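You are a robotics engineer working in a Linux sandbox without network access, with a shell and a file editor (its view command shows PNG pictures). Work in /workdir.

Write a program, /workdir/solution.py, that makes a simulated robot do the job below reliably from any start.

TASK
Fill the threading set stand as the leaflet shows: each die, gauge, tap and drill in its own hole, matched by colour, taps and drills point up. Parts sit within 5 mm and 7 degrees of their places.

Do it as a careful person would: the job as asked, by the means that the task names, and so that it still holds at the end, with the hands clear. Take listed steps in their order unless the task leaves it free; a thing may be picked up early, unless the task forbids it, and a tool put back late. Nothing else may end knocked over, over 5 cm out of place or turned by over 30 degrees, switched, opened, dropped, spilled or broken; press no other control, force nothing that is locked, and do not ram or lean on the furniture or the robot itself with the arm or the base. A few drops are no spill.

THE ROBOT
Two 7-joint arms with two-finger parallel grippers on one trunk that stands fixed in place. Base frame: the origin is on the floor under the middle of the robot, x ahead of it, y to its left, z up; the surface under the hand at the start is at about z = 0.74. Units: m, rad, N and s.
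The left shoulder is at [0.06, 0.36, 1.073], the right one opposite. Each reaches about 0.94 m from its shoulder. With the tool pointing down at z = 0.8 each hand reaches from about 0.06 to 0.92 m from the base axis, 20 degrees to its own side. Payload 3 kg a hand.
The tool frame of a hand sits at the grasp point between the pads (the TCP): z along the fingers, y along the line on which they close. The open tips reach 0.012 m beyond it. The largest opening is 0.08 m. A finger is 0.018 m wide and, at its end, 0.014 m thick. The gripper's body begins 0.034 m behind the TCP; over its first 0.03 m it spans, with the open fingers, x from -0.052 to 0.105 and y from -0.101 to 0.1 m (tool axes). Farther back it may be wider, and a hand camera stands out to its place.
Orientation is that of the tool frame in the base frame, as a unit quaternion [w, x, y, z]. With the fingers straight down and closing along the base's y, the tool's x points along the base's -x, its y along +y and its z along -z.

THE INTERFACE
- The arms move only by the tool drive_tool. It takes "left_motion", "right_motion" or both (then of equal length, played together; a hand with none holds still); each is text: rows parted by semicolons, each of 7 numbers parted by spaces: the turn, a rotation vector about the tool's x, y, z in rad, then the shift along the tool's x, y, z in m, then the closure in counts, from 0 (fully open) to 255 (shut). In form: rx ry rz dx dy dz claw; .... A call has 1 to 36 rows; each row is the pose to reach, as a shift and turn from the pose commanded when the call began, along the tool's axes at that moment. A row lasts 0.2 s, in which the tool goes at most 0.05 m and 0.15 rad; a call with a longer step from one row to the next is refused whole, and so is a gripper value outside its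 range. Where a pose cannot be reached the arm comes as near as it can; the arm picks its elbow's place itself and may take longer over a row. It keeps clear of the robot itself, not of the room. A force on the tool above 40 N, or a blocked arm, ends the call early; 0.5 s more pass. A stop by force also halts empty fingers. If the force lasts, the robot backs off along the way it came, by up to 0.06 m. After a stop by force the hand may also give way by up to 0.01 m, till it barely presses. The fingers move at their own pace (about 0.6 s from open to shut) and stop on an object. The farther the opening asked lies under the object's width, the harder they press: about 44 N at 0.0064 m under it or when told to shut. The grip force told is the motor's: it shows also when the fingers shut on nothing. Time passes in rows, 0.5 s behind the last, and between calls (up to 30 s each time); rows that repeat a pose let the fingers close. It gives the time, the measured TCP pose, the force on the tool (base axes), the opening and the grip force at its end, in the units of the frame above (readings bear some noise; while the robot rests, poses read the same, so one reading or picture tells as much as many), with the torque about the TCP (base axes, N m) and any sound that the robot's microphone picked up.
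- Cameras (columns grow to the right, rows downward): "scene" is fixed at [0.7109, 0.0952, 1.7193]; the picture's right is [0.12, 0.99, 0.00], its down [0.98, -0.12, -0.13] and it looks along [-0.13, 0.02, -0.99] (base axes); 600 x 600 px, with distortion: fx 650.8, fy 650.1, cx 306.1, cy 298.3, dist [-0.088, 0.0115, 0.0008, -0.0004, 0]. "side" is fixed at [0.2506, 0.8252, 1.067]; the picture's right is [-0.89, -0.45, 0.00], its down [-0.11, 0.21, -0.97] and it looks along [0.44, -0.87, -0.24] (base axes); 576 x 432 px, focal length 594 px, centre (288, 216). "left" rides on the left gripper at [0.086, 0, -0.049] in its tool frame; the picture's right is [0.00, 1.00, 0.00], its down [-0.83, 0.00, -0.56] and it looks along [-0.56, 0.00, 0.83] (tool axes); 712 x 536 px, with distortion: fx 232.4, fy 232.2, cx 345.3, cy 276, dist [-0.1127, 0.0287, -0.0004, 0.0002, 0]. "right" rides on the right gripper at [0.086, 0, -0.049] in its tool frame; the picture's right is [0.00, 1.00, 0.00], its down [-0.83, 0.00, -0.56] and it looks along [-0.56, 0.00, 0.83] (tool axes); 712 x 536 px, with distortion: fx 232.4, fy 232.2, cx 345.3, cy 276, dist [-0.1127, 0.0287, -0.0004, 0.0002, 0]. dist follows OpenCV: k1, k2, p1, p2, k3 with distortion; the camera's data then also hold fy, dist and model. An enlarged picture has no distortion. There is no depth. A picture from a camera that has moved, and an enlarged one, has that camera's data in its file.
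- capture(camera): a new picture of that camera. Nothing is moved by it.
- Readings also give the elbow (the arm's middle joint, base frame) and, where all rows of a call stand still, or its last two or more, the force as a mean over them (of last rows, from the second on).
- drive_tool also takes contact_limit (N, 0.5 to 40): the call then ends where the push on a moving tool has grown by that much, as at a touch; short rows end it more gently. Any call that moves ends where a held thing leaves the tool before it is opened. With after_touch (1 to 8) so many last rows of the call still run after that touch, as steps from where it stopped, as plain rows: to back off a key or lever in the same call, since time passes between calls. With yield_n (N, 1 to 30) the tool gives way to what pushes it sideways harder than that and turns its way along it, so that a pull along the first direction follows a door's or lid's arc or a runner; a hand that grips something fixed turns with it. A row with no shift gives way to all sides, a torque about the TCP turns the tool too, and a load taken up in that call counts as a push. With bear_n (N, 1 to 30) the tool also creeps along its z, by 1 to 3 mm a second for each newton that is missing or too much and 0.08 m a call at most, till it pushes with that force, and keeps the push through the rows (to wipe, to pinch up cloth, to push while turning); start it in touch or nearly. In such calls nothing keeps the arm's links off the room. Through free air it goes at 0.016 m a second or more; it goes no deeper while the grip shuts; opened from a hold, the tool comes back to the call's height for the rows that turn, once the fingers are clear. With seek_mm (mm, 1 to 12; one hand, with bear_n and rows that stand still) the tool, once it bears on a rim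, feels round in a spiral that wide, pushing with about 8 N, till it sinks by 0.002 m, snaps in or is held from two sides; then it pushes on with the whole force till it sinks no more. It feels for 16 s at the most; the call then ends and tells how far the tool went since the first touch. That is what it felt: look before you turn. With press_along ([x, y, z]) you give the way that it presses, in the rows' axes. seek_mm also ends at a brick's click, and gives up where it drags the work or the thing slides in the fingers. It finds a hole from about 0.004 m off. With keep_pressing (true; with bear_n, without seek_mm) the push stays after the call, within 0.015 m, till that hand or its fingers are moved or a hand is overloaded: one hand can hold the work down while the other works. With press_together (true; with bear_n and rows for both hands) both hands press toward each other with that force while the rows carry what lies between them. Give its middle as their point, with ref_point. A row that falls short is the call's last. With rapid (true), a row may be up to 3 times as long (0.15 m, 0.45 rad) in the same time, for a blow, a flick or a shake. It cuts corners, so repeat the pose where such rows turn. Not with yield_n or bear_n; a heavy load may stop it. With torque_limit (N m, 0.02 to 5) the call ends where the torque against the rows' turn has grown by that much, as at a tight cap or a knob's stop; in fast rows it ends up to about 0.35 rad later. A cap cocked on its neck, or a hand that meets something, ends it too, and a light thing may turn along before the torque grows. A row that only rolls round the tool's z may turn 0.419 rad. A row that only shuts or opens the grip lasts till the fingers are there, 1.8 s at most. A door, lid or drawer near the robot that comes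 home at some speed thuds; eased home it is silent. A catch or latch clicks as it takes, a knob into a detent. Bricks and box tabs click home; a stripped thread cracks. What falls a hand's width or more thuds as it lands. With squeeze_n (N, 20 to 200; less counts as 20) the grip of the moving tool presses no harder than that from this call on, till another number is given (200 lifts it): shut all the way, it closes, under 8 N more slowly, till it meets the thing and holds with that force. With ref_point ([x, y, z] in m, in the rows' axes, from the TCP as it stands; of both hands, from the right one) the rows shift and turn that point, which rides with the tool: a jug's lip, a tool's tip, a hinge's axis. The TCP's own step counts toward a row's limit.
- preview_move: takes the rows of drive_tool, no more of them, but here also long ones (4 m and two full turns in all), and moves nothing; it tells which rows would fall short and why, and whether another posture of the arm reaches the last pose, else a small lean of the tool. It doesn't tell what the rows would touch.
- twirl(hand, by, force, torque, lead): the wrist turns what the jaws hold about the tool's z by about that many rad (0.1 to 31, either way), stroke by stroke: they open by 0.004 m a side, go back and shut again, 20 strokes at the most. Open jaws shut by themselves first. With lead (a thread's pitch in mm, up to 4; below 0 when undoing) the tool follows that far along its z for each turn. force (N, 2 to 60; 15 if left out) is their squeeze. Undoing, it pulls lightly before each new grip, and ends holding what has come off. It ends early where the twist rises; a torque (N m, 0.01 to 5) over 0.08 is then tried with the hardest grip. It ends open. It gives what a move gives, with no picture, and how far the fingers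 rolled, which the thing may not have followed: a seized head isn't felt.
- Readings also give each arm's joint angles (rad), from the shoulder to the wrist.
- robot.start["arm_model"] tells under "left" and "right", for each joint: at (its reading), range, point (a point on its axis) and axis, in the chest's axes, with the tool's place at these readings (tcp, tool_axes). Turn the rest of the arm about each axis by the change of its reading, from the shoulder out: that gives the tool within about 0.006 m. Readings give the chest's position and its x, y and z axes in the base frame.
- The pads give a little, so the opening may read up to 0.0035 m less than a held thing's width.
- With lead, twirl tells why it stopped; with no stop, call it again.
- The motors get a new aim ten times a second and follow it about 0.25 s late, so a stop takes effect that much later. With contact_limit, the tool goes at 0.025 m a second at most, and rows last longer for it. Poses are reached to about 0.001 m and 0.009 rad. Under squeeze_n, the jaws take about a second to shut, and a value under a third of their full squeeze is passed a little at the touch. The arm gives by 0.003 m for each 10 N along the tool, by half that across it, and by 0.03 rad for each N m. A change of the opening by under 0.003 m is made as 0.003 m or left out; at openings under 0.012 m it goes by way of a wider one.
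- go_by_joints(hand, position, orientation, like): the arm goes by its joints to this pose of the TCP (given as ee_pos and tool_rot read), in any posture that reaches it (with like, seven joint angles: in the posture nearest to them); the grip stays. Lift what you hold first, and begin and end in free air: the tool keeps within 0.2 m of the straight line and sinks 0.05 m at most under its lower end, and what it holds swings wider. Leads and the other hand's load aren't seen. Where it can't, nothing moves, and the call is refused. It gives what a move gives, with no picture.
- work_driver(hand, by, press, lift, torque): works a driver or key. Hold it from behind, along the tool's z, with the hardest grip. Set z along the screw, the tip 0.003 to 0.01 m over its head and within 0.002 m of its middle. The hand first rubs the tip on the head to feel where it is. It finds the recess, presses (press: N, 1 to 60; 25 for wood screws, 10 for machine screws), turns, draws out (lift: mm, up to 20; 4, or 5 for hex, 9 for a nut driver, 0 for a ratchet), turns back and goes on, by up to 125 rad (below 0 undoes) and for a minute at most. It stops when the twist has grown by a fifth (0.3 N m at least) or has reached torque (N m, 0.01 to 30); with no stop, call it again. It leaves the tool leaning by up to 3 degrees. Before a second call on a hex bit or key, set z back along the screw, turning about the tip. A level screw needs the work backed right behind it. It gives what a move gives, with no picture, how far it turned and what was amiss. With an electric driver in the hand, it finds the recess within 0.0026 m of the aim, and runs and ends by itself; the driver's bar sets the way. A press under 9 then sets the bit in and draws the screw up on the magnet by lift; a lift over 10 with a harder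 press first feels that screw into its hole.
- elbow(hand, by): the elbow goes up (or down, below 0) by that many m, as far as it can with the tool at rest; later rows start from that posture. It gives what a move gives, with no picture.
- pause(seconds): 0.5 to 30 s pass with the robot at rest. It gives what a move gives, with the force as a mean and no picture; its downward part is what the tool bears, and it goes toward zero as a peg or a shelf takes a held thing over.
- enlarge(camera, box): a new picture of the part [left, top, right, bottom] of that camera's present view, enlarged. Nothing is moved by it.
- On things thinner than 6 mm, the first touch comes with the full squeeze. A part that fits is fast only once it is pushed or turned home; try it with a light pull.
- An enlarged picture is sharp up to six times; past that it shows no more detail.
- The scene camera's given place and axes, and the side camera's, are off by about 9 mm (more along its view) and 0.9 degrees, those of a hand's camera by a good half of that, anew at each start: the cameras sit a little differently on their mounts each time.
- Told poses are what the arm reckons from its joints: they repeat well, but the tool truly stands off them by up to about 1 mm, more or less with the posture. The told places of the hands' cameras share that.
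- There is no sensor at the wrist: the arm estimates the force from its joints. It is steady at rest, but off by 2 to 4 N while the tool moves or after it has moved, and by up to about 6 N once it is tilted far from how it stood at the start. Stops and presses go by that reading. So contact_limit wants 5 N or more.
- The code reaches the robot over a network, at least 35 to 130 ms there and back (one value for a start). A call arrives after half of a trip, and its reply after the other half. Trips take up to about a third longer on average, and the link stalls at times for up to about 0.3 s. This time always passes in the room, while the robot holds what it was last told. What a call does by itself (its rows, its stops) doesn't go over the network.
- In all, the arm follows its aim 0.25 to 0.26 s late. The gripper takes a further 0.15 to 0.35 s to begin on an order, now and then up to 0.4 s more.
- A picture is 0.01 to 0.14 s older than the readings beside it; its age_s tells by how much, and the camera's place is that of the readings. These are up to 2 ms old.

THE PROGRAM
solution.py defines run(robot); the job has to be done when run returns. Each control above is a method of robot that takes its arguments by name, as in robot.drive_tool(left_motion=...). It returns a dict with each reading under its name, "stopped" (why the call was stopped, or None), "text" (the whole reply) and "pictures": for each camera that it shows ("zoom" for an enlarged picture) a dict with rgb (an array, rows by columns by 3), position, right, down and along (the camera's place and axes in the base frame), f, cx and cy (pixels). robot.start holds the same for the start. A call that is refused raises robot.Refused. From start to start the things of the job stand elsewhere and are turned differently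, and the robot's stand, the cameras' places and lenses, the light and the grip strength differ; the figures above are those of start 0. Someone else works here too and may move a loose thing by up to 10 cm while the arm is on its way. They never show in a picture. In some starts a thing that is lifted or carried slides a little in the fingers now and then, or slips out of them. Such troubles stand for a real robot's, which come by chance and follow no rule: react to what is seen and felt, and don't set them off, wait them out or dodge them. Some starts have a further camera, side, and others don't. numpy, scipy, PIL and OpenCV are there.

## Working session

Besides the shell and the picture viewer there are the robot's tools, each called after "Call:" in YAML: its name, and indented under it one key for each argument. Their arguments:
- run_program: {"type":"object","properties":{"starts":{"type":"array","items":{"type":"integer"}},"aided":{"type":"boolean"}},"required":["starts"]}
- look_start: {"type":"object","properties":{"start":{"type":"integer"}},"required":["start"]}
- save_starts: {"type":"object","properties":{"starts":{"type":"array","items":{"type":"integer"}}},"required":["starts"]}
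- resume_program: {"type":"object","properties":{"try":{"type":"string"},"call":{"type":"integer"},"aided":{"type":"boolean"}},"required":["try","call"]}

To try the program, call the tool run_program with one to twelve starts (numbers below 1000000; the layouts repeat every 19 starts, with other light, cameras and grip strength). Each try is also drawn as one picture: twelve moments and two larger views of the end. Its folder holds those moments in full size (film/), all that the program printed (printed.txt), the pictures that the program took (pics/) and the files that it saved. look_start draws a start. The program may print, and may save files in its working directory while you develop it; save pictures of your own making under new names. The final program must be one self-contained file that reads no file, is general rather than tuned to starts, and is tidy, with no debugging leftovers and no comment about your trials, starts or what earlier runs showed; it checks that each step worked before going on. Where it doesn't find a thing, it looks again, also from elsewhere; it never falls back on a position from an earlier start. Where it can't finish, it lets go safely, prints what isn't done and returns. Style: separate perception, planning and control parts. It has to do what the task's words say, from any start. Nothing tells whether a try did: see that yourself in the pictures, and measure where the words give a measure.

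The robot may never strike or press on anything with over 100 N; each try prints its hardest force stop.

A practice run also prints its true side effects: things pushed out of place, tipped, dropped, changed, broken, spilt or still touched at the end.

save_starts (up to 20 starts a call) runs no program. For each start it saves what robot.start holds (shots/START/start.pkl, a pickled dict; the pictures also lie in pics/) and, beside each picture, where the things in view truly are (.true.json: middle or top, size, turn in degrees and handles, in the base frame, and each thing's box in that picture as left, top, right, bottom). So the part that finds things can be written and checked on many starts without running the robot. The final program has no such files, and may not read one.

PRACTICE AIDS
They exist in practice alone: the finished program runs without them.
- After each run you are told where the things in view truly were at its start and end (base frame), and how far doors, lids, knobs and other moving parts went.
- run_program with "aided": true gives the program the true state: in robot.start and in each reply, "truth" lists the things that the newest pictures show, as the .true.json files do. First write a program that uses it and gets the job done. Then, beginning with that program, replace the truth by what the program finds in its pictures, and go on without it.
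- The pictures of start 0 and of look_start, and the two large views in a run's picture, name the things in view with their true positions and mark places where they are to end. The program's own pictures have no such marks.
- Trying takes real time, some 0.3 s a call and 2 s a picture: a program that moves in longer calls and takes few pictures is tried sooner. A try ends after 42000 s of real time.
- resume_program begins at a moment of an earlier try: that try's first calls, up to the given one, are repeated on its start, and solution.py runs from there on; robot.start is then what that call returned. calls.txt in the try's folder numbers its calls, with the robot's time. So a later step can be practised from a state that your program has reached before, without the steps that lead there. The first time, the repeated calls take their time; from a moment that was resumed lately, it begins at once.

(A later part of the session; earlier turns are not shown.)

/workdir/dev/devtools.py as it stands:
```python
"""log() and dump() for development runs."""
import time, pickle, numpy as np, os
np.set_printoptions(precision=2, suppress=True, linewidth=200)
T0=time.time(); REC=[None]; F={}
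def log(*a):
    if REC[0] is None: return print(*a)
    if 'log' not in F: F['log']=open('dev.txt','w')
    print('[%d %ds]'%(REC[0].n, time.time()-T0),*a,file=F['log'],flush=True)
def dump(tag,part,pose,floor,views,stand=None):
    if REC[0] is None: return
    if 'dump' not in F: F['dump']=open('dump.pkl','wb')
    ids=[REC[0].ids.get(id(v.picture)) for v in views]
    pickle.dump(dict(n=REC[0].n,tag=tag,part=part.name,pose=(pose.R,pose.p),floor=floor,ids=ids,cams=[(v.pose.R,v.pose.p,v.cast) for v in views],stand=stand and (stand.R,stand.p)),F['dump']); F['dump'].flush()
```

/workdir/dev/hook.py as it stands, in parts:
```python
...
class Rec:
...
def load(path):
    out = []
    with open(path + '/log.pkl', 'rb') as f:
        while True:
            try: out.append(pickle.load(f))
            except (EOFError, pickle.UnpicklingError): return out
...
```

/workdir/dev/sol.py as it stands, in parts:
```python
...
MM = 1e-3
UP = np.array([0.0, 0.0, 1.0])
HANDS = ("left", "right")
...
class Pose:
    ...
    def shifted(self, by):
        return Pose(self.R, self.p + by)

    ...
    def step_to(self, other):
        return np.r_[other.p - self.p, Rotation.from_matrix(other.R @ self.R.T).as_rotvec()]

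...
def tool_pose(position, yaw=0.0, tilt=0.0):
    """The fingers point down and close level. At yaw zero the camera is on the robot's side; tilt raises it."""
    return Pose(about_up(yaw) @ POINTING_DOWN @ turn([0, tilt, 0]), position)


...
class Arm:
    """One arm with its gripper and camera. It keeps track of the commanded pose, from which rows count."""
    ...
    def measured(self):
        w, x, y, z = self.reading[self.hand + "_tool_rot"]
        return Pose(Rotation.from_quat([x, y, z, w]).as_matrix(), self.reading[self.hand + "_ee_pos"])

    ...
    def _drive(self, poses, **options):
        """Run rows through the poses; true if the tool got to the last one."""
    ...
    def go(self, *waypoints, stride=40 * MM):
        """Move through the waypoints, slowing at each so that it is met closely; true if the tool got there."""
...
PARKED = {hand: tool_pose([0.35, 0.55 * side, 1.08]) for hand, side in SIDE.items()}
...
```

```bash
cd /workdir && cat runs/011_start5/dev.txt
```

```text
still rows
[ 0.4   0.2   0.3   0.    0.   -1.29]
[ 0.3   0.2   0.2   0.    0.   -1.29]
[ 0.3   0.2   0.2   0.    0.   -1.29]
[ 0.3   0.2   0.2   0.    0.   -1.29]
staircase x 0.2
0.0 [0.4 0.2 0.2] [ 0.    0.   -1.29]
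0.2 [0.4 0.2 0.2] [ 0.    0.   -1.29]
0.4 [0.3 0.2 0.2] [ 0.    0.   -1.29]
0.6000000000000001 [1.4 0.3 0.5] [ 0.    0.   -1.29]
0.8 [1.3 0.3 0.4] [ 0.    0.   -1.29]
1.0 [1.4 0.3 0.5] [ 0.    0.   -1.29]
1.2000000000000002 [1.4 0.3 0.5] [ 0.    0.   -1.29]
1.4000000000000001 [1.4 0.3 0.5] [ 0.    0.   -1.29]
1.6 [2.3 0.2 0.5] [ 0.    0.   -1.29]
1.8 [2.3 0.1 0.4] [ 0.    0.   -1.29]
2.0 [2.3 0.2 0.5] [ 0.    0.   -1.29]
2.2 [2.3 0.2 0.5] [ 0.    0.   -1.29]
2.4000000000000004 [3.2 0.1 0.3] [ 0.    0.   -1.29]
2.6 [3.1 0.  0.2] [ 0.    0.   -1.29]
2.8000000000000003 [3.1 0.1 0.3] [ 0.    0.   -1.29]
3.0 [3.1 0.1 0.3] [ 0.    0.   -1.29]
staircase y 0.2
0.0 [0.1 0.1 0.3] [ 0.    0.   -1.29]
0.2 [0.1 0.1 0.3] [ 0.    0.   -1.29]
0.4 [ 0.5 -0.9  0.4] [ 0.    0.   -1.29]
0.6000000000000001 [ 0.5 -0.8  0.5] [ 0.    0.   -1.29]
0.8 [ 0.5 -0.8  0.5] [ 0.    0.   -1.29]
1.0 [ 0.5 -0.8  0.5] [ 0.    0.   -1.29]
1.2000000000000002 [ 0.5 -0.8  0.5] [ 0.    0.   -1.29]
1.4000000000000001 [ 0.1 -2.   0.2] [ 0.    0.   -1.29]
1.6 [ 0.1 -1.9  0.2] [ 0.    0.   -1.29]
1.8 [ 0.  -1.9  0.2] [ 0.    0.   -1.29]
2.0 [ 0.1 -1.9  0.2] [ 0.    0.   -1.29]
2.2 [ 0.2 -3.   0.4] [ 0.    0.   -1.29]
2.4000000000000004 [ 0.2 -2.9  0.4] [ 0.    0.   -1.29]
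2.6 [ 0.2 -2.9  0.4] [ 0.    0.   -1.29]
2.8000000000000003 [ 0.2 -2.9  0.4] [ 0.    0.   -1.29]
3.0 [ 0.2 -2.9  0.4] [ 0.    0.   -1.29]
random 3mm, then 4 still rows
[ 0.05 -0.24  0.12  0.    0.   -3.25] [ 0.05 -0.34  0.02  0.    0.   -1.29]
[-0.01 -0.63  0.68  0.    0.   -1.29] [-0.01 -0.63  0.68  0.    0.   -1.29]
[ 0.19 -0.19  0.21 -0.4   1.96 -3.25] [ 0.29 -0.19  0.41  0.    0.   -3.25]
[ 0.53 -0.25  0.52  0.    0.   -1.29] [ 0.53 -0.15  0.52  0.    0.   -1.29]
[ 0.35 -0.06  0.09  0.    0.   -3.25] [ 0.45  0.04  0.29  0.    0.   -1.29]
[ 0.26 -0.41  0.23  0.    0.   -1.29] [ 0.16 -0.41  0.23  0.    0.   -1.29]
[ 0.18 -0.69 -0.14  0.    0.   -3.25] [ 0.18 -0.79 -0.04  0.    0.   -1.29]
[ 0.17 -0.27  0.1   0.    0.   -1.29] [ 0.07 -0.27 -0.    0.    0.   -1.29]
up 6 and down in 1
[ 0.27 -0.67  0.1   0.    0.   -1.29] [ 0.47 -0.77  0.    0.    0.   -3.25]
[ 0.02 -0.85  0.    0.    0.   -1.29] [ 0.32 -0.85  0.6   0.    0.   -3.25]
[ 0.02 -0.05  0.2   0.    0.   -1.29] [-0.08  0.05 -0.2   0.    0.   -3.25]
[ 0.31 -0.55  0.    0.    0.   -1.29] [ 0.61 -0.15  0.1   0.    0.   -3.25]
[-0.39 -0.68 -0.1   0.    0.   -1.29] [ 0.11 -0.68  0.    0.    0.   -3.25]
[-0.35 -0.45  0.1   0.    0.   -1.29] [ 0.25 -0.45  0.1   0.    0.   -3.25]
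[ 0.56 -0.21  0.5   0.    0.   -1.29] [-0.34 -0.21  0.1   0.    0.   -3.25]
[ 0.35 -0.25 -0.2   0.    0.   -1.29] [ 0.05 -0.15  0.2   0.    0.   -3.25]
up 6 and down in 12
[-0.02 -0.06  0.4   0.    0.   -1.29] [ 0.38  0.04  0.1   0.    0.   -3.25]
[-0.04 -0.25  0.4   0.    0.   -1.29] [ 0.56 -0.05 -0.3   0.    0.   -3.25]
[ 0.11 -0.38  0.    0.    0.   -1.29] [ 0.51 -0.18 -0.3   0.    0.   -3.25]
[ 0.48 -0.17 -0.1   0.    0.   -1.29] [ 0.58 -0.07  0.5   0.    0.   -1.29]
[ 0.34 -0.32 -0.1   0.    0.   -1.29] [ 0.44 -0.22  0.4   0.    0.   -1.29]
[ 0.45 -0.55 -0.1   0.    0.   -1.29] [ 0.35 -0.35 -0.1   0.    0.   -1.29]
[ 0.6  -0.16  0.5   0.    0.   -1.29] [ 0.6  -0.26  0.3   0.    0.   -3.25]
[ 0.    0.02  0.3   0.    0.   -1.29] [ 0.3   0.12  0.1   0.    0.   -1.29]
up 6 and down in 3
[-0.    0.01  0.1   0.    0.   -1.29] [ 0.6  -0.09  0.8   0.    0.   -3.25]
[ 0.33 -0.14  0.4   0.    0.   -1.29] [ 0.53  0.06  0.4   0.    0.   -3.25]
[-0.09  0.02  0.2   0.    0.   -1.29] [ 0.51  0.22  0.8   0.    0.   -3.25]
[-0.02 -0.55  0.3   0.    0.   -1.29] [ 0.18 -0.45  0.2   0.    0.   -3.25]
[ 0.07 -0.62 -0.3   0.    0.   -1.29] [ 0.17 -0.32  0.1   0.    0.   -3.25]
[ 0.49 -0.42  0.5   0.    0.   -1.29] [ 0.49 -0.42  0.2   0.    0.   -3.25]
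[ 0.26 -0.06  0.1   0.    0.   -1.29] [ 0.66 -0.16  0.4   0.    0.   -1.29]
[-0.44 -0.28  0.6   0.    0.   -3.25] [ 0.26  0.02  0.2   0.    0.   -3.25]
guarded 2 mm steps
[-0.14  0.22  0.    0.    0.   -3.25]
[ 0.16  0.22  0.1   0.    0.   -3.25]
[ 0.06  0.22  0.3   0.    0.   -1.29]
[ 0.06  0.32  0.2   0.    0.   -1.29]
[ 0.16  0.12  0.1   0.    0.   -1.29]
[ 0.06  0.32 -0.2   0.    0.   -1.29]
[ 0.06  0.12 -0.1   0.    0.   -1.29]
[ 0.26  0.32  0.6   0.    0.   -1.29]
[ 0.16  0.32  0.5   0.    0.   -3.25]
[ 0.46 -0.18  0.2   0.    0.   -3.25]
[ 0.16 -0.18  0.3   0.    0.   -1.29]
[ 0.36  0.02  0.2   0.    0.   -1.29]
back up in 2 mm steps
[ 0.36 -0.18  0.2   0.    0.   -1.29]
[ 0.36  0.02  0.5   0.    0.   -1.29]
[ 0.46 -0.18  0.2   0.    0.   -1.29]
[ 0.56 -0.18  0.1   0.    0.   -1.29]
[ 0.56  0.12  0.4   0.    0.   -1.29]
[ 0.46 -0.28  0.1   0.    0.   -3.25]
[ 0.56 -0.18  0.6   0.    0.   -3.25]
[ 0.46 -0.18  0.3   0.    0.   -3.25]
[ 0.36 -0.08  0.4   0.    0.   -3.25]
[ 0.26 -0.18  0.2   0.    0.   -3.25]
[ 0.36 -0.48  0.6   0.    0.   -1.29]
[ 0.56 -0.28  0.4   0.    0.   -1.29]
dither then settle
[ 0.4  -0.17  0.3   0.    0.   -1.29]
[ 0.22  0.02  0.    0.    0.   -1.29]
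[-0.04  0.25  0.5   0.    0.   -1.29]
[ 0.37 -0.1   0.5   0.    0.   -3.25]
[ 0.17 -0.26  0.5   0.    0.   -1.29]
[ 0.16 -0.14  0.6   0.    0.   -1.29]
[ 0.19  0.06  0.3   0.    0.   -1.29]
[ 0.19 -0.11  0.5   0.    0.   -1.29]
turns
0 [ 0.7  -0.2   0.4   0.    0.   -1.29]
3 [ 0.7  -0.2   0.4   0.    0.   -1.29]
6 [ 0.5  -0.4   0.3  10.2   0.03 -3.25]
9 [ 0.7  -0.3   0.5  10.2   0.03 -1.29]
12 [ 0.7  -0.3   0.4  10.2   0.03 -1.29]
15 [ 0.6  -0.5   0.4  16.48 -0.74 -3.25]
18 [ 0.7  -0.4   0.4  16.48 -0.74 -1.29]
21 [ 0.6  -0.5   0.4  16.48 -0.74 -1.29]
24 [ 0.7  -0.6   0.4  26.68 -0.72 -1.29]
27 [ 0.7  -0.6   0.4  26.68 -0.72 -3.25]
```

```bash
cd /workdir/dev && python3 - <<'EOF'
import hook, numpy as np
from sol import *
np.set_printoptions(precision=2, suppress=True, linewidth=200)
L=hook.load('/workdir/runs/011_start5')
P=np.array([r['right_ee_pos'] for n,kw,r in L[4:] if n=='drive_tool'])*1000
for a in range(3):
    v=P[:,a]; per=np.arange(0.6,1.4,0.005); m=[abs(np.mean(np.exp(2j*np.pi*v/p))) for p in per]
    k=np.argsort(m)[::-1][:3]; print(a,per[k],np.array(m)[k])
    print(np.sort(v-np.floor(v.min())))
print([ (r['right_joint angles']) for n,kw,r in L[8:24]])
EOF
```

```text
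0 [1.12 1.12 1.11] [0.27 0.27 0.27]
[0.7 0.8 2.3 2.3 2.3 2.3 2.4 2.4 2.4 3.  3.  3.3 3.4 3.4 3.4 3.4 3.7 3.8 4.1 4.1 4.2 4.3 4.3 4.3 4.3 4.3 4.4 4.5 4.5 4.5 4.5 4.5 4.6 4.6 4.6 4.6 4.7 4.7 4.8 4.8 4.9 4.9 4.9 5.  5.  5.1 5.1 5.1 5.1
 5.1 5.1 5.1 5.1 5.1 5.1 5.1 5.1 5.1 5.2 5.2 5.2 5.2 5.2 5.2 5.2 5.2 5.2 5.2 5.2 5.2 5.2 5.3 5.3 5.3 5.3 5.3 5.3 5.3 5.3 5.3 5.4 5.4 5.4 5.4 5.4 5.4 5.4 5.4 5.5 5.5 5.5 5.5 5.5 5.5 5.5 5.5 5.5 5.5
 5.6 5.6 5.6 5.6 5.6 5.6 5.6 5.6 5.6 5.6 5.6 5.7 5.7 5.7 5.7 5.7 5.7 5.7 5.7 5.7 5.7 5.9 5.9 5.9 5.9 6.  6.  6.1 6.1 6.1 6.2 6.4 6.5 6.5 6.5 6.6 6.6 6.6 6.6 6.7 7.8 7.8 7.9 7.9]
1 [1.07 1.07 1.08] [0.3 0.3 0.3]
[0.  0.1 0.1 0.1 0.1 1.  1.1 1.1 1.1 1.3 1.3 1.3 1.4 1.4 1.4 1.5 1.5 1.5 1.5 1.5 1.6 1.6 1.8 2.1 2.1 2.1 2.1 2.2 2.2 2.2 2.2 2.2 2.2 2.2 2.3 2.3 2.3 2.4 2.4 2.4 2.4 2.4 2.4 2.4 2.4 2.5 2.5 2.5 2.5
 2.5 2.6 2.6 2.6 2.6 2.6 2.7 2.7 2.7 2.7 2.7 2.7 2.7 2.8 2.8 2.8 2.8 3.  3.  3.1 3.1 3.1 3.1 3.1 3.1 3.1 3.2 3.2 3.2 3.2 3.2 3.2 3.2 3.2 3.2 3.2 3.2 3.2 3.2 3.2 3.2 3.3 3.3 3.3 3.3 3.3 3.3 3.3 3.3
 3.3 3.3 3.3 3.3 3.3 3.3 3.3 3.3 3.4 3.4 3.4 3.5 3.5 3.5 3.5 3.5 3.5 3.5 3.5 3.6 3.6 3.6 3.6 3.7 3.7 3.7 3.7 3.8 3.8 3.8 3.8 3.8 3.8 3.9 3.9 4.  4.1 4.2 4.3 4.3 4.3 4.4 4.7 4.7]
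2 [1.4  1.39 1.39] [0.45 0.44 0.43]
[ 0.2  2.2  2.3  4.2  4.5  6.2  6.5  8.1  8.6  9.9 10.4 11.8 12.1 14.1 14.6 16.2 16.3 18.3 18.4 20.1 20.2 21.6 21.8 22.  22.6 22.8 23.  23.6 23.6 23.6 23.7 23.7 23.7 23.8 23.9 24.  24.  24.  24.1
 24.1 24.1 24.1 24.1 24.1 24.2 24.2 24.2 24.2 24.2 24.2 24.2 24.2 24.2 24.2 24.2 24.2 24.2 24.2 24.2 24.3 24.3 24.3 24.3 24.3 24.3 24.3 24.3 24.3 24.3 24.4 24.4 24.4 24.4 24.4 24.4 24.4 24.4 24.4
 24.4 24.4 24.4 24.4 24.4 24.4 24.4 24.4 24.4 24.4 24.4 24.5 24.5 24.5 24.5 24.5 24.5 24.5 24.5 24.5 24.5 24.5 24.5 24.5 24.5 24.5 24.5 24.5 24.6 24.6 24.6 24.6 24.7 24.8 24.8 24.8 25.3 25.4 25.4
 25.4 29.7 29.8 29.9 29.9 29.9 29.9 30.  30.  30.  30.1 30.1 30.1 30.1 30.2 30.2 30.3 30.3 30.4 30.4 30.4 30.5 30.5 30.5 30.6]
[[0.291, 0.271, 0.36, 2.402, -0.197, 0.494, 0.415], [0.291, 0.271, 0.36, 2.402, -0.197, 0.494, 0.415], [0.291, 0.271, 0.36, 2.402, -0.197, 0.494, 0.415], [0.29, 0.272, 0.358, 2.398, -0.199, 0.496, 0.414], [0.29, 0.272, 0.358, 2.398, -0.199, 0.496, 0.414], [0.29, 0.272, 0.358, 2.398, -0.199, 0.496, 0.414], [0.29, 0.272, 0.358, 2.398, -0.199, 0.496, 0.414], [0.29, 0.272, 0.358, 2.398, -0.199, 0.496, 0.414], [0.29, 0.274, 0.358, 2.396, -0.199, 0.497, 0.414], [0.29, 0.274, 0.358, 2.396, -0.199, 0.497, 0.414], [0.29, 0.274, 0.358, 2.396, -0.199, 0.497, 0.414], [0.29, 0.274, 0.358, 2.396, -0.199, 0.497, 0.414], [0.29, 0.276, 0.356, 2.393, -0.199, 0.497, 0.412], [0.29, 0.276, 0.356, 2.393, -0.199, 0.497, 0.412], [0.29, 0.276, 0.356, 2.393, -0.199, 0.497, 0.412], [0.29, 0.276, 0.356, 2.393, -0.199, 0.497, 0.412]]
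```

```bash
cd /workdir/runs/010_start5 && awk -F'[][ ]' '$2>=2253 && $2<=2367' dev.txt | cut -c1-170; sed -n '144p;163p;241p;260p;120p;333p;129,131p' replies.txt | cut -c1-150
```

```text
[2253 2016s] leg blue gauge right 0.8 tilt -10 blue gauge
[2256 2019s] hover 0.9 [  -0.99   -1.12    0.3   -26.89   30.01 -123.1 ]
[2257 2019s] leg blue gauge right 0.8 tilt -8 blue gauge
[2260 2021s] hover 0.91 [  0.03   0.12  -0.36  -0.2    3.89 -27.23]
[2263 2025s] closed 0.0139 [-1.3 -1.5  2.6] [-0.67  0.41  0.29 -0.26  0.32 -1.43]
[2265 2026s] grasp 0.94 [ -1.49  -1.24   0.22  -5.85  13.85 -56.75]
[2270 2034s] work 0.45 held [-0.12  0.2   0.31 -2.43 10.84  5.01] 13 stand [ 0.1   1.15  0.81 -1.88 -0.09  3.98]
[2270 2034s] off [  0.69   1.17 -13.42] lean [ 6.97 10.56 -0.02] aim [-0.76  0.51  0.02 -2.13 -0.91  2.51]
[2274 2038s] work 0.45 held [-0.2  -0.13 -0.25  5.38  1.73 12.05] 11 stand [-0.03  1.37  0.54 -1.65 -1.86  4.17]
[2274 2038s] off [-0.06  0.21 -4.16] lean [ 9.07 -1.85  0.02] aim [-0.22  0.08 -0.08 -2.54 -3.33 -5.06]
[2278 2041s] work 0.45 held [-0.03  0.    0.02  0.16 -0.67 -6.51] 11 stand [-0.04  1.41  0.48 -1.33 -1.93  4.12]
[2278 2041s] off [-0.06 -0.94 -2.06] lean [ 8.85 -2.59  0.02] aim [ 0.04  0.97  0.18 -2.54 -3.33 -5.06]
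[2282 2044s] work 0.45 held [ 0.02  0.02 -0.   -0.06  0.72  5.88] 11 stand [-0.11  1.35  0.54 -1.63 -1.55  4.14]
[2282 2044s] off [ 1.06  0.14 -3.93] lean [ 9.57 -1.47  0.02] aim [-1.2   0.72 -0.17 -4.27 -2.87 -2.3 ]
[2286 2047s] work 0.45 held [-0.08  0.03 -0.01  1.07  2.17 -8.7 ] 11 stand [ 0.08  1.29  0.42 -1.72 -1.66  4.36]
[2286 2047s] off [-0.67 -0.06 -1.88] lean [11.46 -0.96  0.02] aim [-0.56  0.98 -0.23 -2.6  -3.51 -4.34]
[2288 2050s] sunk blue gauge 0.22 [-1.8  0.   1.6] [-0.39  0.93  0.   -4.39  2.73 -1.15]
[2291 2052s] work 0.45 held [-0.22  0.05  0.08  2.02  2.87 -0.46] 11 stand [ 0.04  1.41  0.82 -1.08 -1.95  4.08]
[2295 2056s] work 0.45 held [  0.68   0.08  -0.07   0.3  -14.38   3.44] 11 stand [ 0.03  1.41  0.76 -1.5  -1.28  4.52]
[2295 2056s] off [ 0.92 -0.72 -3.41] lean [ -3.71 -10.64   0.01] aim [-0.49  0.63 -0.3  -4.39  2.73 -1.15]
[2299 2059s] work 0.45 held [-0.23 -0.03  0.03 -0.63  2.74  2.42] 12 stand [ 0.07  1.34  0.58 -1.15 -1.22  4.34]
[2299 2059s] off [ 0.43 -0.53 -4.28] lean [-1.78  0.68 -0.  ] aim [-0.29  0.63  0.21  4.69  1.53  1.93]
[2303 2062s] work 0.45 held [-0.04  0.04  0.04 -0.42  3.56 15.35] 11 stand [ 0.05  1.54  0.47 -1.63 -1.73  4.87]
[2303 2062s] off [ 0.43  0.52 -2.06] lean [-0.08  2.97 -0.  ] aim [-0.92 -0.03  0.09  4.69  1.53  1.93]
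[2307 2066s] work 0.45 held [ -0.3   -0.14  -0.02  -1.33   4.48 -19.67] 11 stand [-0.17  1.33  0.58 -1.69 -1.78  4.15]
[2307 2066s] off [-0.43 -0.19 -3.73] lean [ 1.94  7.12 -0.01] aim [-0.55  0.35  0.06  4.69  1.53  1.93]
[2311 2069s] work 0.45 held [ 0.12  0.09  0.03  1.72 -0.19  0.05] 11 stand [ 0.03  1.27  0.78 -1.5  -1.72  4.16]
[2311 2069s] off [-0.29 -0.23 -1.82] lean [ 3.52  6.01 -0.  ] aim [-0.22  0.54 -0.21  4.69  1.53  1.93]
[2313 2072s] sunk blue gauge 0.39 [-1.  -0.2  0.8] [0.37 0.67 0.   4.69 1.53 1.93]
[2316 2074s] work 0.45 held [-0.25  0.09  0.07  1.68  5.76 -3.28] 11 stand [ 0.14  1.09  0.71 -1.51 -1.92  4.27]
[2320 2078s] work 0.45 held [ 0.39 -0.04 -0.02 -0.7  -7.66  3.48] 11 stand [-0.    1.47  0.53 -1.47 -1.51  4.28]
[2320 2078s] off [ 0.52 -0.32 -3.53] lean [ 2.71  4.06 -0.  ] aim [-0.63  0.87 -0.3   4.69  1.53  1.93]
[2324 2081s] work 0.45 held [ 0.1   0.01 -0.02  0.33 -2.4  -4.02] 12 stand [ 0.08  1.16  0.52 -1.52 -1.24  4.64]
[2324 2081s] off [-0.38  0.64 -4.31] lean [ 1.24  2.39 -0.  ] aim [-0.05 -0.01  0.03  4.69  1.53  1.93]
[2328 2084s] work 0.45 held [-0.23 -0.05  0.05 -1.51  3.62 13.87] 11 stand [ 0.11  1.27  0.62 -1.47 -1.31  4.35]
[2328 2084s] off [ 0.42 -0.27 -1.98] lean [ 2.59  5.91 -0.01] aim [-0.67  0.46  0.05  4.69  1.53  1.93]
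[2332 2088s] work 0.45 held [  0.12   0.    -0.04   1.02  -0.95 -17.73] 12 stand [-0.12  1.23  0.59 -0.79 -1.2   4.25]
[2332 2088s] off [-0.52 -0.29 -3.76] lean [3.23 4.76 0.  ] aim [-0.2   0.93 -0.38  4.69  1.53  1.93]
[2336 2091s] work 0.45 held [ 0.    0.03  0.02  0.3  -1.31  2.01] 11 stand [ 0.08  1.21  0.74 -1.3  -1.54  4.51]
[2336 2091s] off [ 0.49 -0.27 -2.31] lean [ 2.11  3.56 -0.  ] aim [-0.77  0.91 -0.02  4.69  1.53  1.93]
[2338 2094s] sunk blue gauge 0.3 [ 0.3 -0.6  1.1] [-0.36  0.58  0.    4.69  1.53  1.93]
[2341 2096s] work 0.46 held [-0.18  0.08  0.1   0.75  3.53 12.3 ] 11 stand [ 0.01  1.12  0.9  -1.15 -1.95  4.74]
[2345 2100s] work 0.45 held [  0.47  -0.12  -0.17  -1.4  -11.32  -4.58] 12 stand [-0.09  1.21  0.63 -1.52 -1.62  4.6 ]
[2345 2100s] off [ 0.24  0.01 -3.38] lean [-3.87 -2.09 -0.  ] aim [-0.76  0.78 -0.4   4.69  1.53  1.93]
[2349 2103s] work 0.45 held [-0.3   0.04  0.15 -0.01  7.88  7.95] 12 stand [ 0.25  1.55  0.61 -1.4  -1.54  4.14]
[2349 2103s] off [ 0.05  0.29 -4.22] lean [ 1.85  3.91 -0.  ] aim [-1.    0.57 -0.12  4.69  1.53  1.93]
[2353 2106s] work 0.45 held [ 0.08 -0.12  0.09 -0.56  0.49 -8.89] 11 stand [-0.05  1.33  0.5  -1.1  -1.33  3.96]
[2353 2106s] off [-0.05  0.21 -2.03] lean [ 1.99  4.62 -0.  ] aim [-1.05  0.18 -0.1   4.69  1.53  1.93]
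[2357 2109s] work 0.45 held [-0.09  0.07 -0.1   0.02  0.56 -1.87] 12 stand [-0.24  1.31  0.51 -1.08 -1.34  4.41]
[2357 2109s] off [ 0.02  0.22 -4.  ] lean [ 2.44  5.35 -0.  ] aim [-1.    0.37  0.03  4.69  1.53  1.93]
[2361 2113s] work 0.45 held [ 0.02 -0.02  0.02  0.06 -1.54  0.62] 11 stand [ 0.05  1.07  0.59 -1.67 -2.06  4.18]
[2361 2113s] off [-0.07 -0.74 -1.76] lean [ 0.93  3.28 -0.  ] aim [-0.92  0.95 -0.46  4.69  1.53  1.93]
[2363 2118s] sunk blue gauge 20.2 [1.2 0.2 2.1] [-0.25  0.6   0.    3.53 -6.54 -0.38]
[2367 2121s] placed 0.81 [ -2.42   2.11  -0.53  17.4   14.53 299.77]
120 drive_tool {'right_motion': 10, 'contact_limit': 7.0} "97.8 [0.685, -0.067, 0.7907] [-1.6, -0.6, 1.8] 0.0442 stopped in row 4 (right hand): the fo
129 drive_tool {'right_motion': 2} '106.0 [0.4642, -0.1879, 0.8152] [-1.4, -0.3, -0.1] 0.0362 ' 
130 drive_tool {'right_motion': 9, 'contact_limit': 9} '108.4 [0.4641, -0.1874, 0.7804] [0.5, -0.8, 1.3] 0.0362 ' 
131 drive_tool {'right_motion': 1} '109.5 [0.4639, -0.1873, 0.7804] [-0.7, -0.7, 1.9] 0.0241 ' 
144 drive_tool {'right_motion': 9, 'contact_limit': 7.0} "117.3 [0.5187, -0.0148, 0.7895] [-0.7, 0.6, 1.6] 0.0241 stopped in row 2 (right hand): the f
163 drive_tool {'right_motion': 10, 'contact_limit': 7.0} "126.1 [0.5193, -0.0145, 0.7894] [-0.8, 0.4, 0.6] 0.0241 stopped in row 4 (right hand): the 
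241 drive_tool {'right_motion': 10, 'contact_limit': 7.0} "172.3 [0.5747, -0.0328, 0.7913] [-0.9, -0.1, 1.8] 0.0289 stopped in row 3 (right hand): the
260 drive_tool {'right_motion': 10, 'contact_limit': 7.0} "181.1 [0.5748, -0.032, 0.7913] [0.0, -1.0, 0.2] 0.0287 stopped in row 3 (right hand): the f
333 drive_tool {'right_motion': 10, 'contact_limit': 7.0} "225.1 [0.6292, -0.0492, 0.7888] [-2.5, -0.2, 1.9] 0.0376 stopped in row 5 (right hand): the
```

```bash
cd /workdir && cat > solution.py <<'EOF'
import sys; sys.path.insert(0, '/workdir/dev')
from sol import *
import hook
np.set_printoptions(precision=2, suppress=True, linewidth=250)
def run(robot):
    robot = hook.Rec(robot); f=open('dev.txt','w')
    def P(*a): print(*a,file=f,flush=True)
    arms = {h: Arm(robot, h) for h in HANDS}
    for h in HANDS: arms[h].go(PARKED[h])
    a = arms['right']; B = tool_pose([0.42, -0.02, 0.88], -0.7); a.go(B.shifted(UP*0.15), B)
    rng = np.random.default_rng(0)
    def err(): return a.aim.step_to(a.measured)*1000
    def show(name, E):
        E=np.array(E); P(name, 'mean', E.mean(0)[:3], 'sd', E.std(0)[:3]); P(E.T[:3])
    E=[]
    for k in range(30): a._drive([B.shifted(np.array([0.87,0.5,0])*0.15*MM*k)]); E.append((a.measured.p-B.p)*1000)
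    show('diagonal', E); E=[]
    for k in range(30): a._drive([B.shifted(np.array([0.1,0.0,-1.3])*MM*k)]); E.append((a.measured.p-B.p)*1000)
    show('ramp x', E); E=[]
    for k in range(30): a._drive([B.shifted(np.array([0.0,0.1*k,-3*(k%2)])*MM)]); E.append((a.measured.p-B.p)*1000)
    show('ramp y up down', E)
    for n,opt in ((1,{}),(8,{}),(2,dict(contact_limit=7))):
        E=[]; TT=[]
        for k in range(24):
            T=B.shifted(np.r_[rng.normal(size=2)*1*MM,0]); TT.append((T.p-B.p)*1000)
            a._drive([T.shifted(UP*4*MM)]); a._drive([T.shifted(UP*(4-4/n*(i+1))*MM) for i in range(n)],**opt); E.append(err())
        show(f'down in {n} {opt}', E); P(np.array(TT).T[:2])
EOF
```

```text
(no output)
```

Call:
run_program:
  starts: [5]

```text
start 5: the program ran to its end; ended at 224 s after 237 calls; force stops 0; side effects: none; picture: runs/012_start5/film.png
truly, at the start (base frame, m): threading set stand middle [0.617, 0.008, 0.758], turned -17.0 degrees; yellow-banded round die middle [0.463, -0.188, 0.77], turned -95.0 degrees; thread plug gauge middle [0.656, 0.205, 0.779], turned -86.0 degrees; yellow-banded thread tap middle [0.634, -0.229, 0.78], turned -95.0 degrees; yellow-banded drill bit middle [0.772, 0.214, 0.798], turned -86.0 degrees; blue-banded round die middle [0.596, 0.227, 0.771], turned -86.0 degrees; thread plug gauge middle [0.576, -0.223, 0.781], turned -95.0 degrees; blue-banded thread tap middle [0.71, 0.262, 0.784], turned -86.0 degrees; blue-banded drill bit middle [0.696, -0.182, 0.802], turned -95.0 degrees; red-banded round die middle [0.539, 0.223, 0.773], turned -86.0 degrees; thread plug gauge middle [0.581, -0.172, 0.783], turned -95.0 degrees; red-banded thread tap middle [0.714, 0.21,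 0.788], turned -86.0 degrees; red-banded drill bit middle [0.692, -0.234, 0.81], turned -95.0 degrees; green-banded round die middle [0.521, -0.193, 0.775], turned -95.0 degrees; thread plug gauge middle [0.652, 0.257, 0.785], turned -86.0 degrees; green-banded thread tap middle [0.639, -0.177, 0.795], turned -95.0 degrees
truly, at the end (base frame, m): threading set stand middle [0.617, 0.008, 0.758], turned -17.0 degrees; yellow-banded round die middle [0.463, -0.188, 0.77], turned -95.0 degrees; thread plug gauge middle [0.656, 0.205, 0.779], turned -86.0 degrees; yellow-banded thread tap middle [0.634, -0.229, 0.78], turned -95.0 degrees; yellow-banded drill bit middle [0.772, 0.214, 0.798], turned -86.0 degrees; blue-banded round die middle [0.596, 0.227, 0.771], turned -86.0 degrees; thread plug gauge middle [0.576, -0.223, 0.781], turned -95.0 degrees; blue-banded thread tap middle [0.71, 0.262, 0.784], turned -86.0 degrees; blue-banded drill bit middle [0.696, -0.182, 0.802], turned -95.0 degrees; red-banded round die middle [0.539, 0.223, 0.773], turned -86.0 degrees; thread plug gauge middle [0.581, -0.172, 0.783], turned -95.0 degrees; red-banded thread tap middle [0.714, 0.21, 0.788], turned -86.0 degrees; red-banded drill bit middle [0.692, -0.234, 0.81], turned -95.0 degrees; green-banded round die middle [0.521, -0.193, 0.775], turned -95.0 degrees; thread plug gauge middle [0.652, 0.257, 0.785], turned -86.0 degrees; green-banded thread tap middle [0.639, -0.177, 0.795], turned -95.0 degrees
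```

```bash
cd /workdir && cat runs/012_start5/dev.txt
```

```text
diagonal mean [1.95 0.08 0.13] sd [1.14 0.26 0.15]
[[ 0.3  0.3  0.3  0.3  1.1  0.9  0.9  0.9  0.9  0.9  1.6  1.6  1.6  1.6  1.6  1.6  1.6  2.5  2.5  2.5  2.5  3.1  3.1  3.1  3.1  3.8  3.6  3.6  3.6  3.6]
 [-0.2 -0.2 -0.1 -0.2 -0.2 -0.2 -0.1 -0.1 -0.1 -0.1 -0.1 -0.1 -0.1 -0.1 -0.1 -0.1 -0.1  0.2  0.2  0.2  0.2  0.5  0.5  0.5  0.5  0.3  0.4  0.4  0.4  0.4]
 [ 0.   0.   0.   0.   0.   0.1  0.1  0.1  0.1  0.1  0.   0.   0.   0.   0.   0.   0.   0.1  0.1  0.1  0.1  0.3  0.3  0.3  0.3  0.3  0.4  0.4  0.4  0.4]]
ramp x mean [  2.33  -1.53 -18.5 ] sd [ 1.2   0.15 11.2 ]
[[  0.5   0.9   0.7   0.9   0.8   0.7   0.8   1.5   1.3   1.2   1.9   1.8   1.9   2.3   2.5   2.4   2.5   2.5   2.4   3.2   3.1   3.1   3.    4.1   3.8   3.8   3.8   3.7   4.4   4.3]
 [ -1.3  -1.7  -1.5  -1.6  -1.8  -1.5  -1.5  -1.6  -1.6  -1.6  -1.4  -1.6  -1.6  -1.4  -1.5  -1.9  -1.5  -1.6  -1.8  -1.5  -1.4  -1.3  -1.5  -1.6  -1.5  -1.5  -1.7  -1.3  -1.2  -1.5]
 [  0.4  -1.2  -2.1  -3.6  -4.7  -6.3  -7.5  -9.1 -10.  -11.4 -13.1 -14.1 -15.1 -16.7 -17.5 -19.3 -20.3 -21.8 -22.8 -24.4 -25.5 -26.8 -27.9 -29.5 -30.9 -32.2 -33.6 -34.6 -36.1 -37.2]]
ramp y up down mean [ 1.44  0.56 -1.21] sd [0.23 1.25 1.51]
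[[ 1.7  1.5  1.7  1.6  1.8  1.6  1.8  1.5  1.8  1.5  1.8  1.6  1.6  1.5  1.5  1.3  1.5  1.1  1.4  1.2  1.4  1.5  1.2  1.2  1.1  1.3  1.2  1.   1.2  1.1]
 [-1.8 -1.4 -1.6 -0.5 -0.5 -0.5 -0.7 -0.6 -0.8  0.  -0.2  0.1 -0.2  0.7  0.3  0.6  0.5  1.6  1.2  1.6  1.4  1.6  1.4  1.5  1.6  2.   1.7  2.8  2.3  2.6]
 [ 0.6 -2.7  0.4 -2.5  0.6 -2.6  0.4 -2.8  0.  -2.6 -0.3 -2.9 -0.2 -3.2  0.1 -2.9  0.1 -2.9  0.1 -2.8  0.8 -2.4  0.8 -2.4  0.4 -2.4 -0.1 -2.6  0.4 -2.6]]
down in 1 {} mean [ 1.18 -0.05  0.26] sd [0.29 0.27 0.29]
[[ 0.67  1.56  0.94  0.9   0.8   0.92  0.83  0.85  0.94  0.99  1.13  1.47  1.4   1.44  1.06  1.41  1.86  1.49  1.55  1.22  1.26  1.35  1.24  1.14]
 [-0.27 -0.1  -0.56  0.05 -0.23 -0.14  0.22 -0.37  0.42 -0.14 -0.27  0.05  0.31  0.52  0.18 -0.09 -0.04 -0.16  0.03 -0.39 -0.41  0.02  0.31 -0.06]
 [ 0.6   0.8   0.6   0.5   0.2  -0.2   0.3   0.2   0.    0.7  -0.1   0.5   0.3   0.3   0.    0.5   0.7  -0.1   0.    0.1   0.2   0.1  -0.2   0.3 ]]
[[ 0.13  0.64 -0.54  1.3  -0.7  -0.62 -2.33 -1.25 -0.54  0.41 -0.13 -0.67  0.9  -0.74 -0.46 -1.01 -0.16  0.21 -0.65  0.78 -1.26  1.35  0.26  1.46]
 [-0.13  0.1   0.36  0.95 -1.27  0.04 -0.22 -0.73 -0.32  1.04  1.37  0.35  0.09 -0.92  0.22 -0.21  0.54  0.36 -0.13  1.49  1.51  0.78 -0.31  1.96]]
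down in 8 {} mean [ 1.25 -0.1   0.33] sd [0.24 0.25 0.39]
[[ 1.3   1.64  1.3   1.69  1.07  1.18  1.34  1.36  1.47  1.12  1.47  0.95  1.3   1.58  1.46  1.25  1.21  1.48  1.18  0.92  0.85  0.89  0.93  0.95]
 [-0.52 -0.19  0.04  0.1  -0.1  -0.44 -0.23  0.2  -0.14 -0.52  0.2   0.62  0.02 -0.28 -0.14  0.1  -0.17 -0.01  0.07  0.11 -0.19 -0.27 -0.36 -0.23]
 [ 1.1  -0.1   0.   -0.2   0.1   0.7   0.1   0.7   0.8   0.3   0.2   0.5   1.    0.8  -0.1   0.3   0.6  -0.1   0.3   0.8   0.1  -0.1   0.    0.  ]]
[[ 1.8   0.36 -0.   -1.29  0.43 -1.18 -0.44  1.74  0.33  1.58  0.63  0.05  1.    1.82 -0.66  0.05  0.19 -0.38 -1.28  0.58 -0.75 -0.29 -0.43  0.25]
 [ 1.32 -1.21  0.66  0.4   0.7  -0.66 -1.17 -0.5  -0.26  1.32 -2.2   0.68 -0.62 -1.32  0.94  2.   -0.63 -1.09  0.63  1.29  1.69  1.57 -0.74  1.03]]
down in 2 {'contact_limit': 7} mean [ 1.39 -0.32  0.3 ] sd [0.23 0.3  0.25]
[[ 1.04  1.14  1.3   1.06  1.53  1.21  1.35  1.28  1.88  0.91  1.28  1.56  1.51  1.22  1.64  1.32  1.47  1.74  1.54  1.71  1.4   1.67  1.36  1.33]
 [-0.21  0.   -0.79 -0.43 -0.62 -0.52 -0.29 -0.01 -0.5  -0.64 -0.73 -0.36  0.36 -0.37 -0.03  0.14  0.23 -0.37 -0.42 -0.24 -0.65 -0.63 -0.32 -0.28]
 [ 0.3   0.1   0.7   0.6   0.4   0.3   0.1   0.2   0.4   0.2   0.6   0.4   0.    0.5   0.8   0.7   0.3   0.2   0.1   0.    0.3   0.3  -0.1  -0.1 ]]
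[[ 0.16 -1.34  0.5  -0.16  0.87 -0.71 -2.25 -0.58 -0.08  0.69  1.42  0.84  0.79  0.08 -0.14 -1.42 -0.57 -1.04  0.36 -0.01  1.4  -2.37  0.34  0.37]
 [-0.59 -1.4   0.99 -1.07 -1.28  0.62  0.39  0.11  0.2  -0.76  0.73  1.16  0.84 -1.43 -0.77  0.26 -1.03  0.27  1.32  1.04  1.15  1.23  0.42  0.38]]
```

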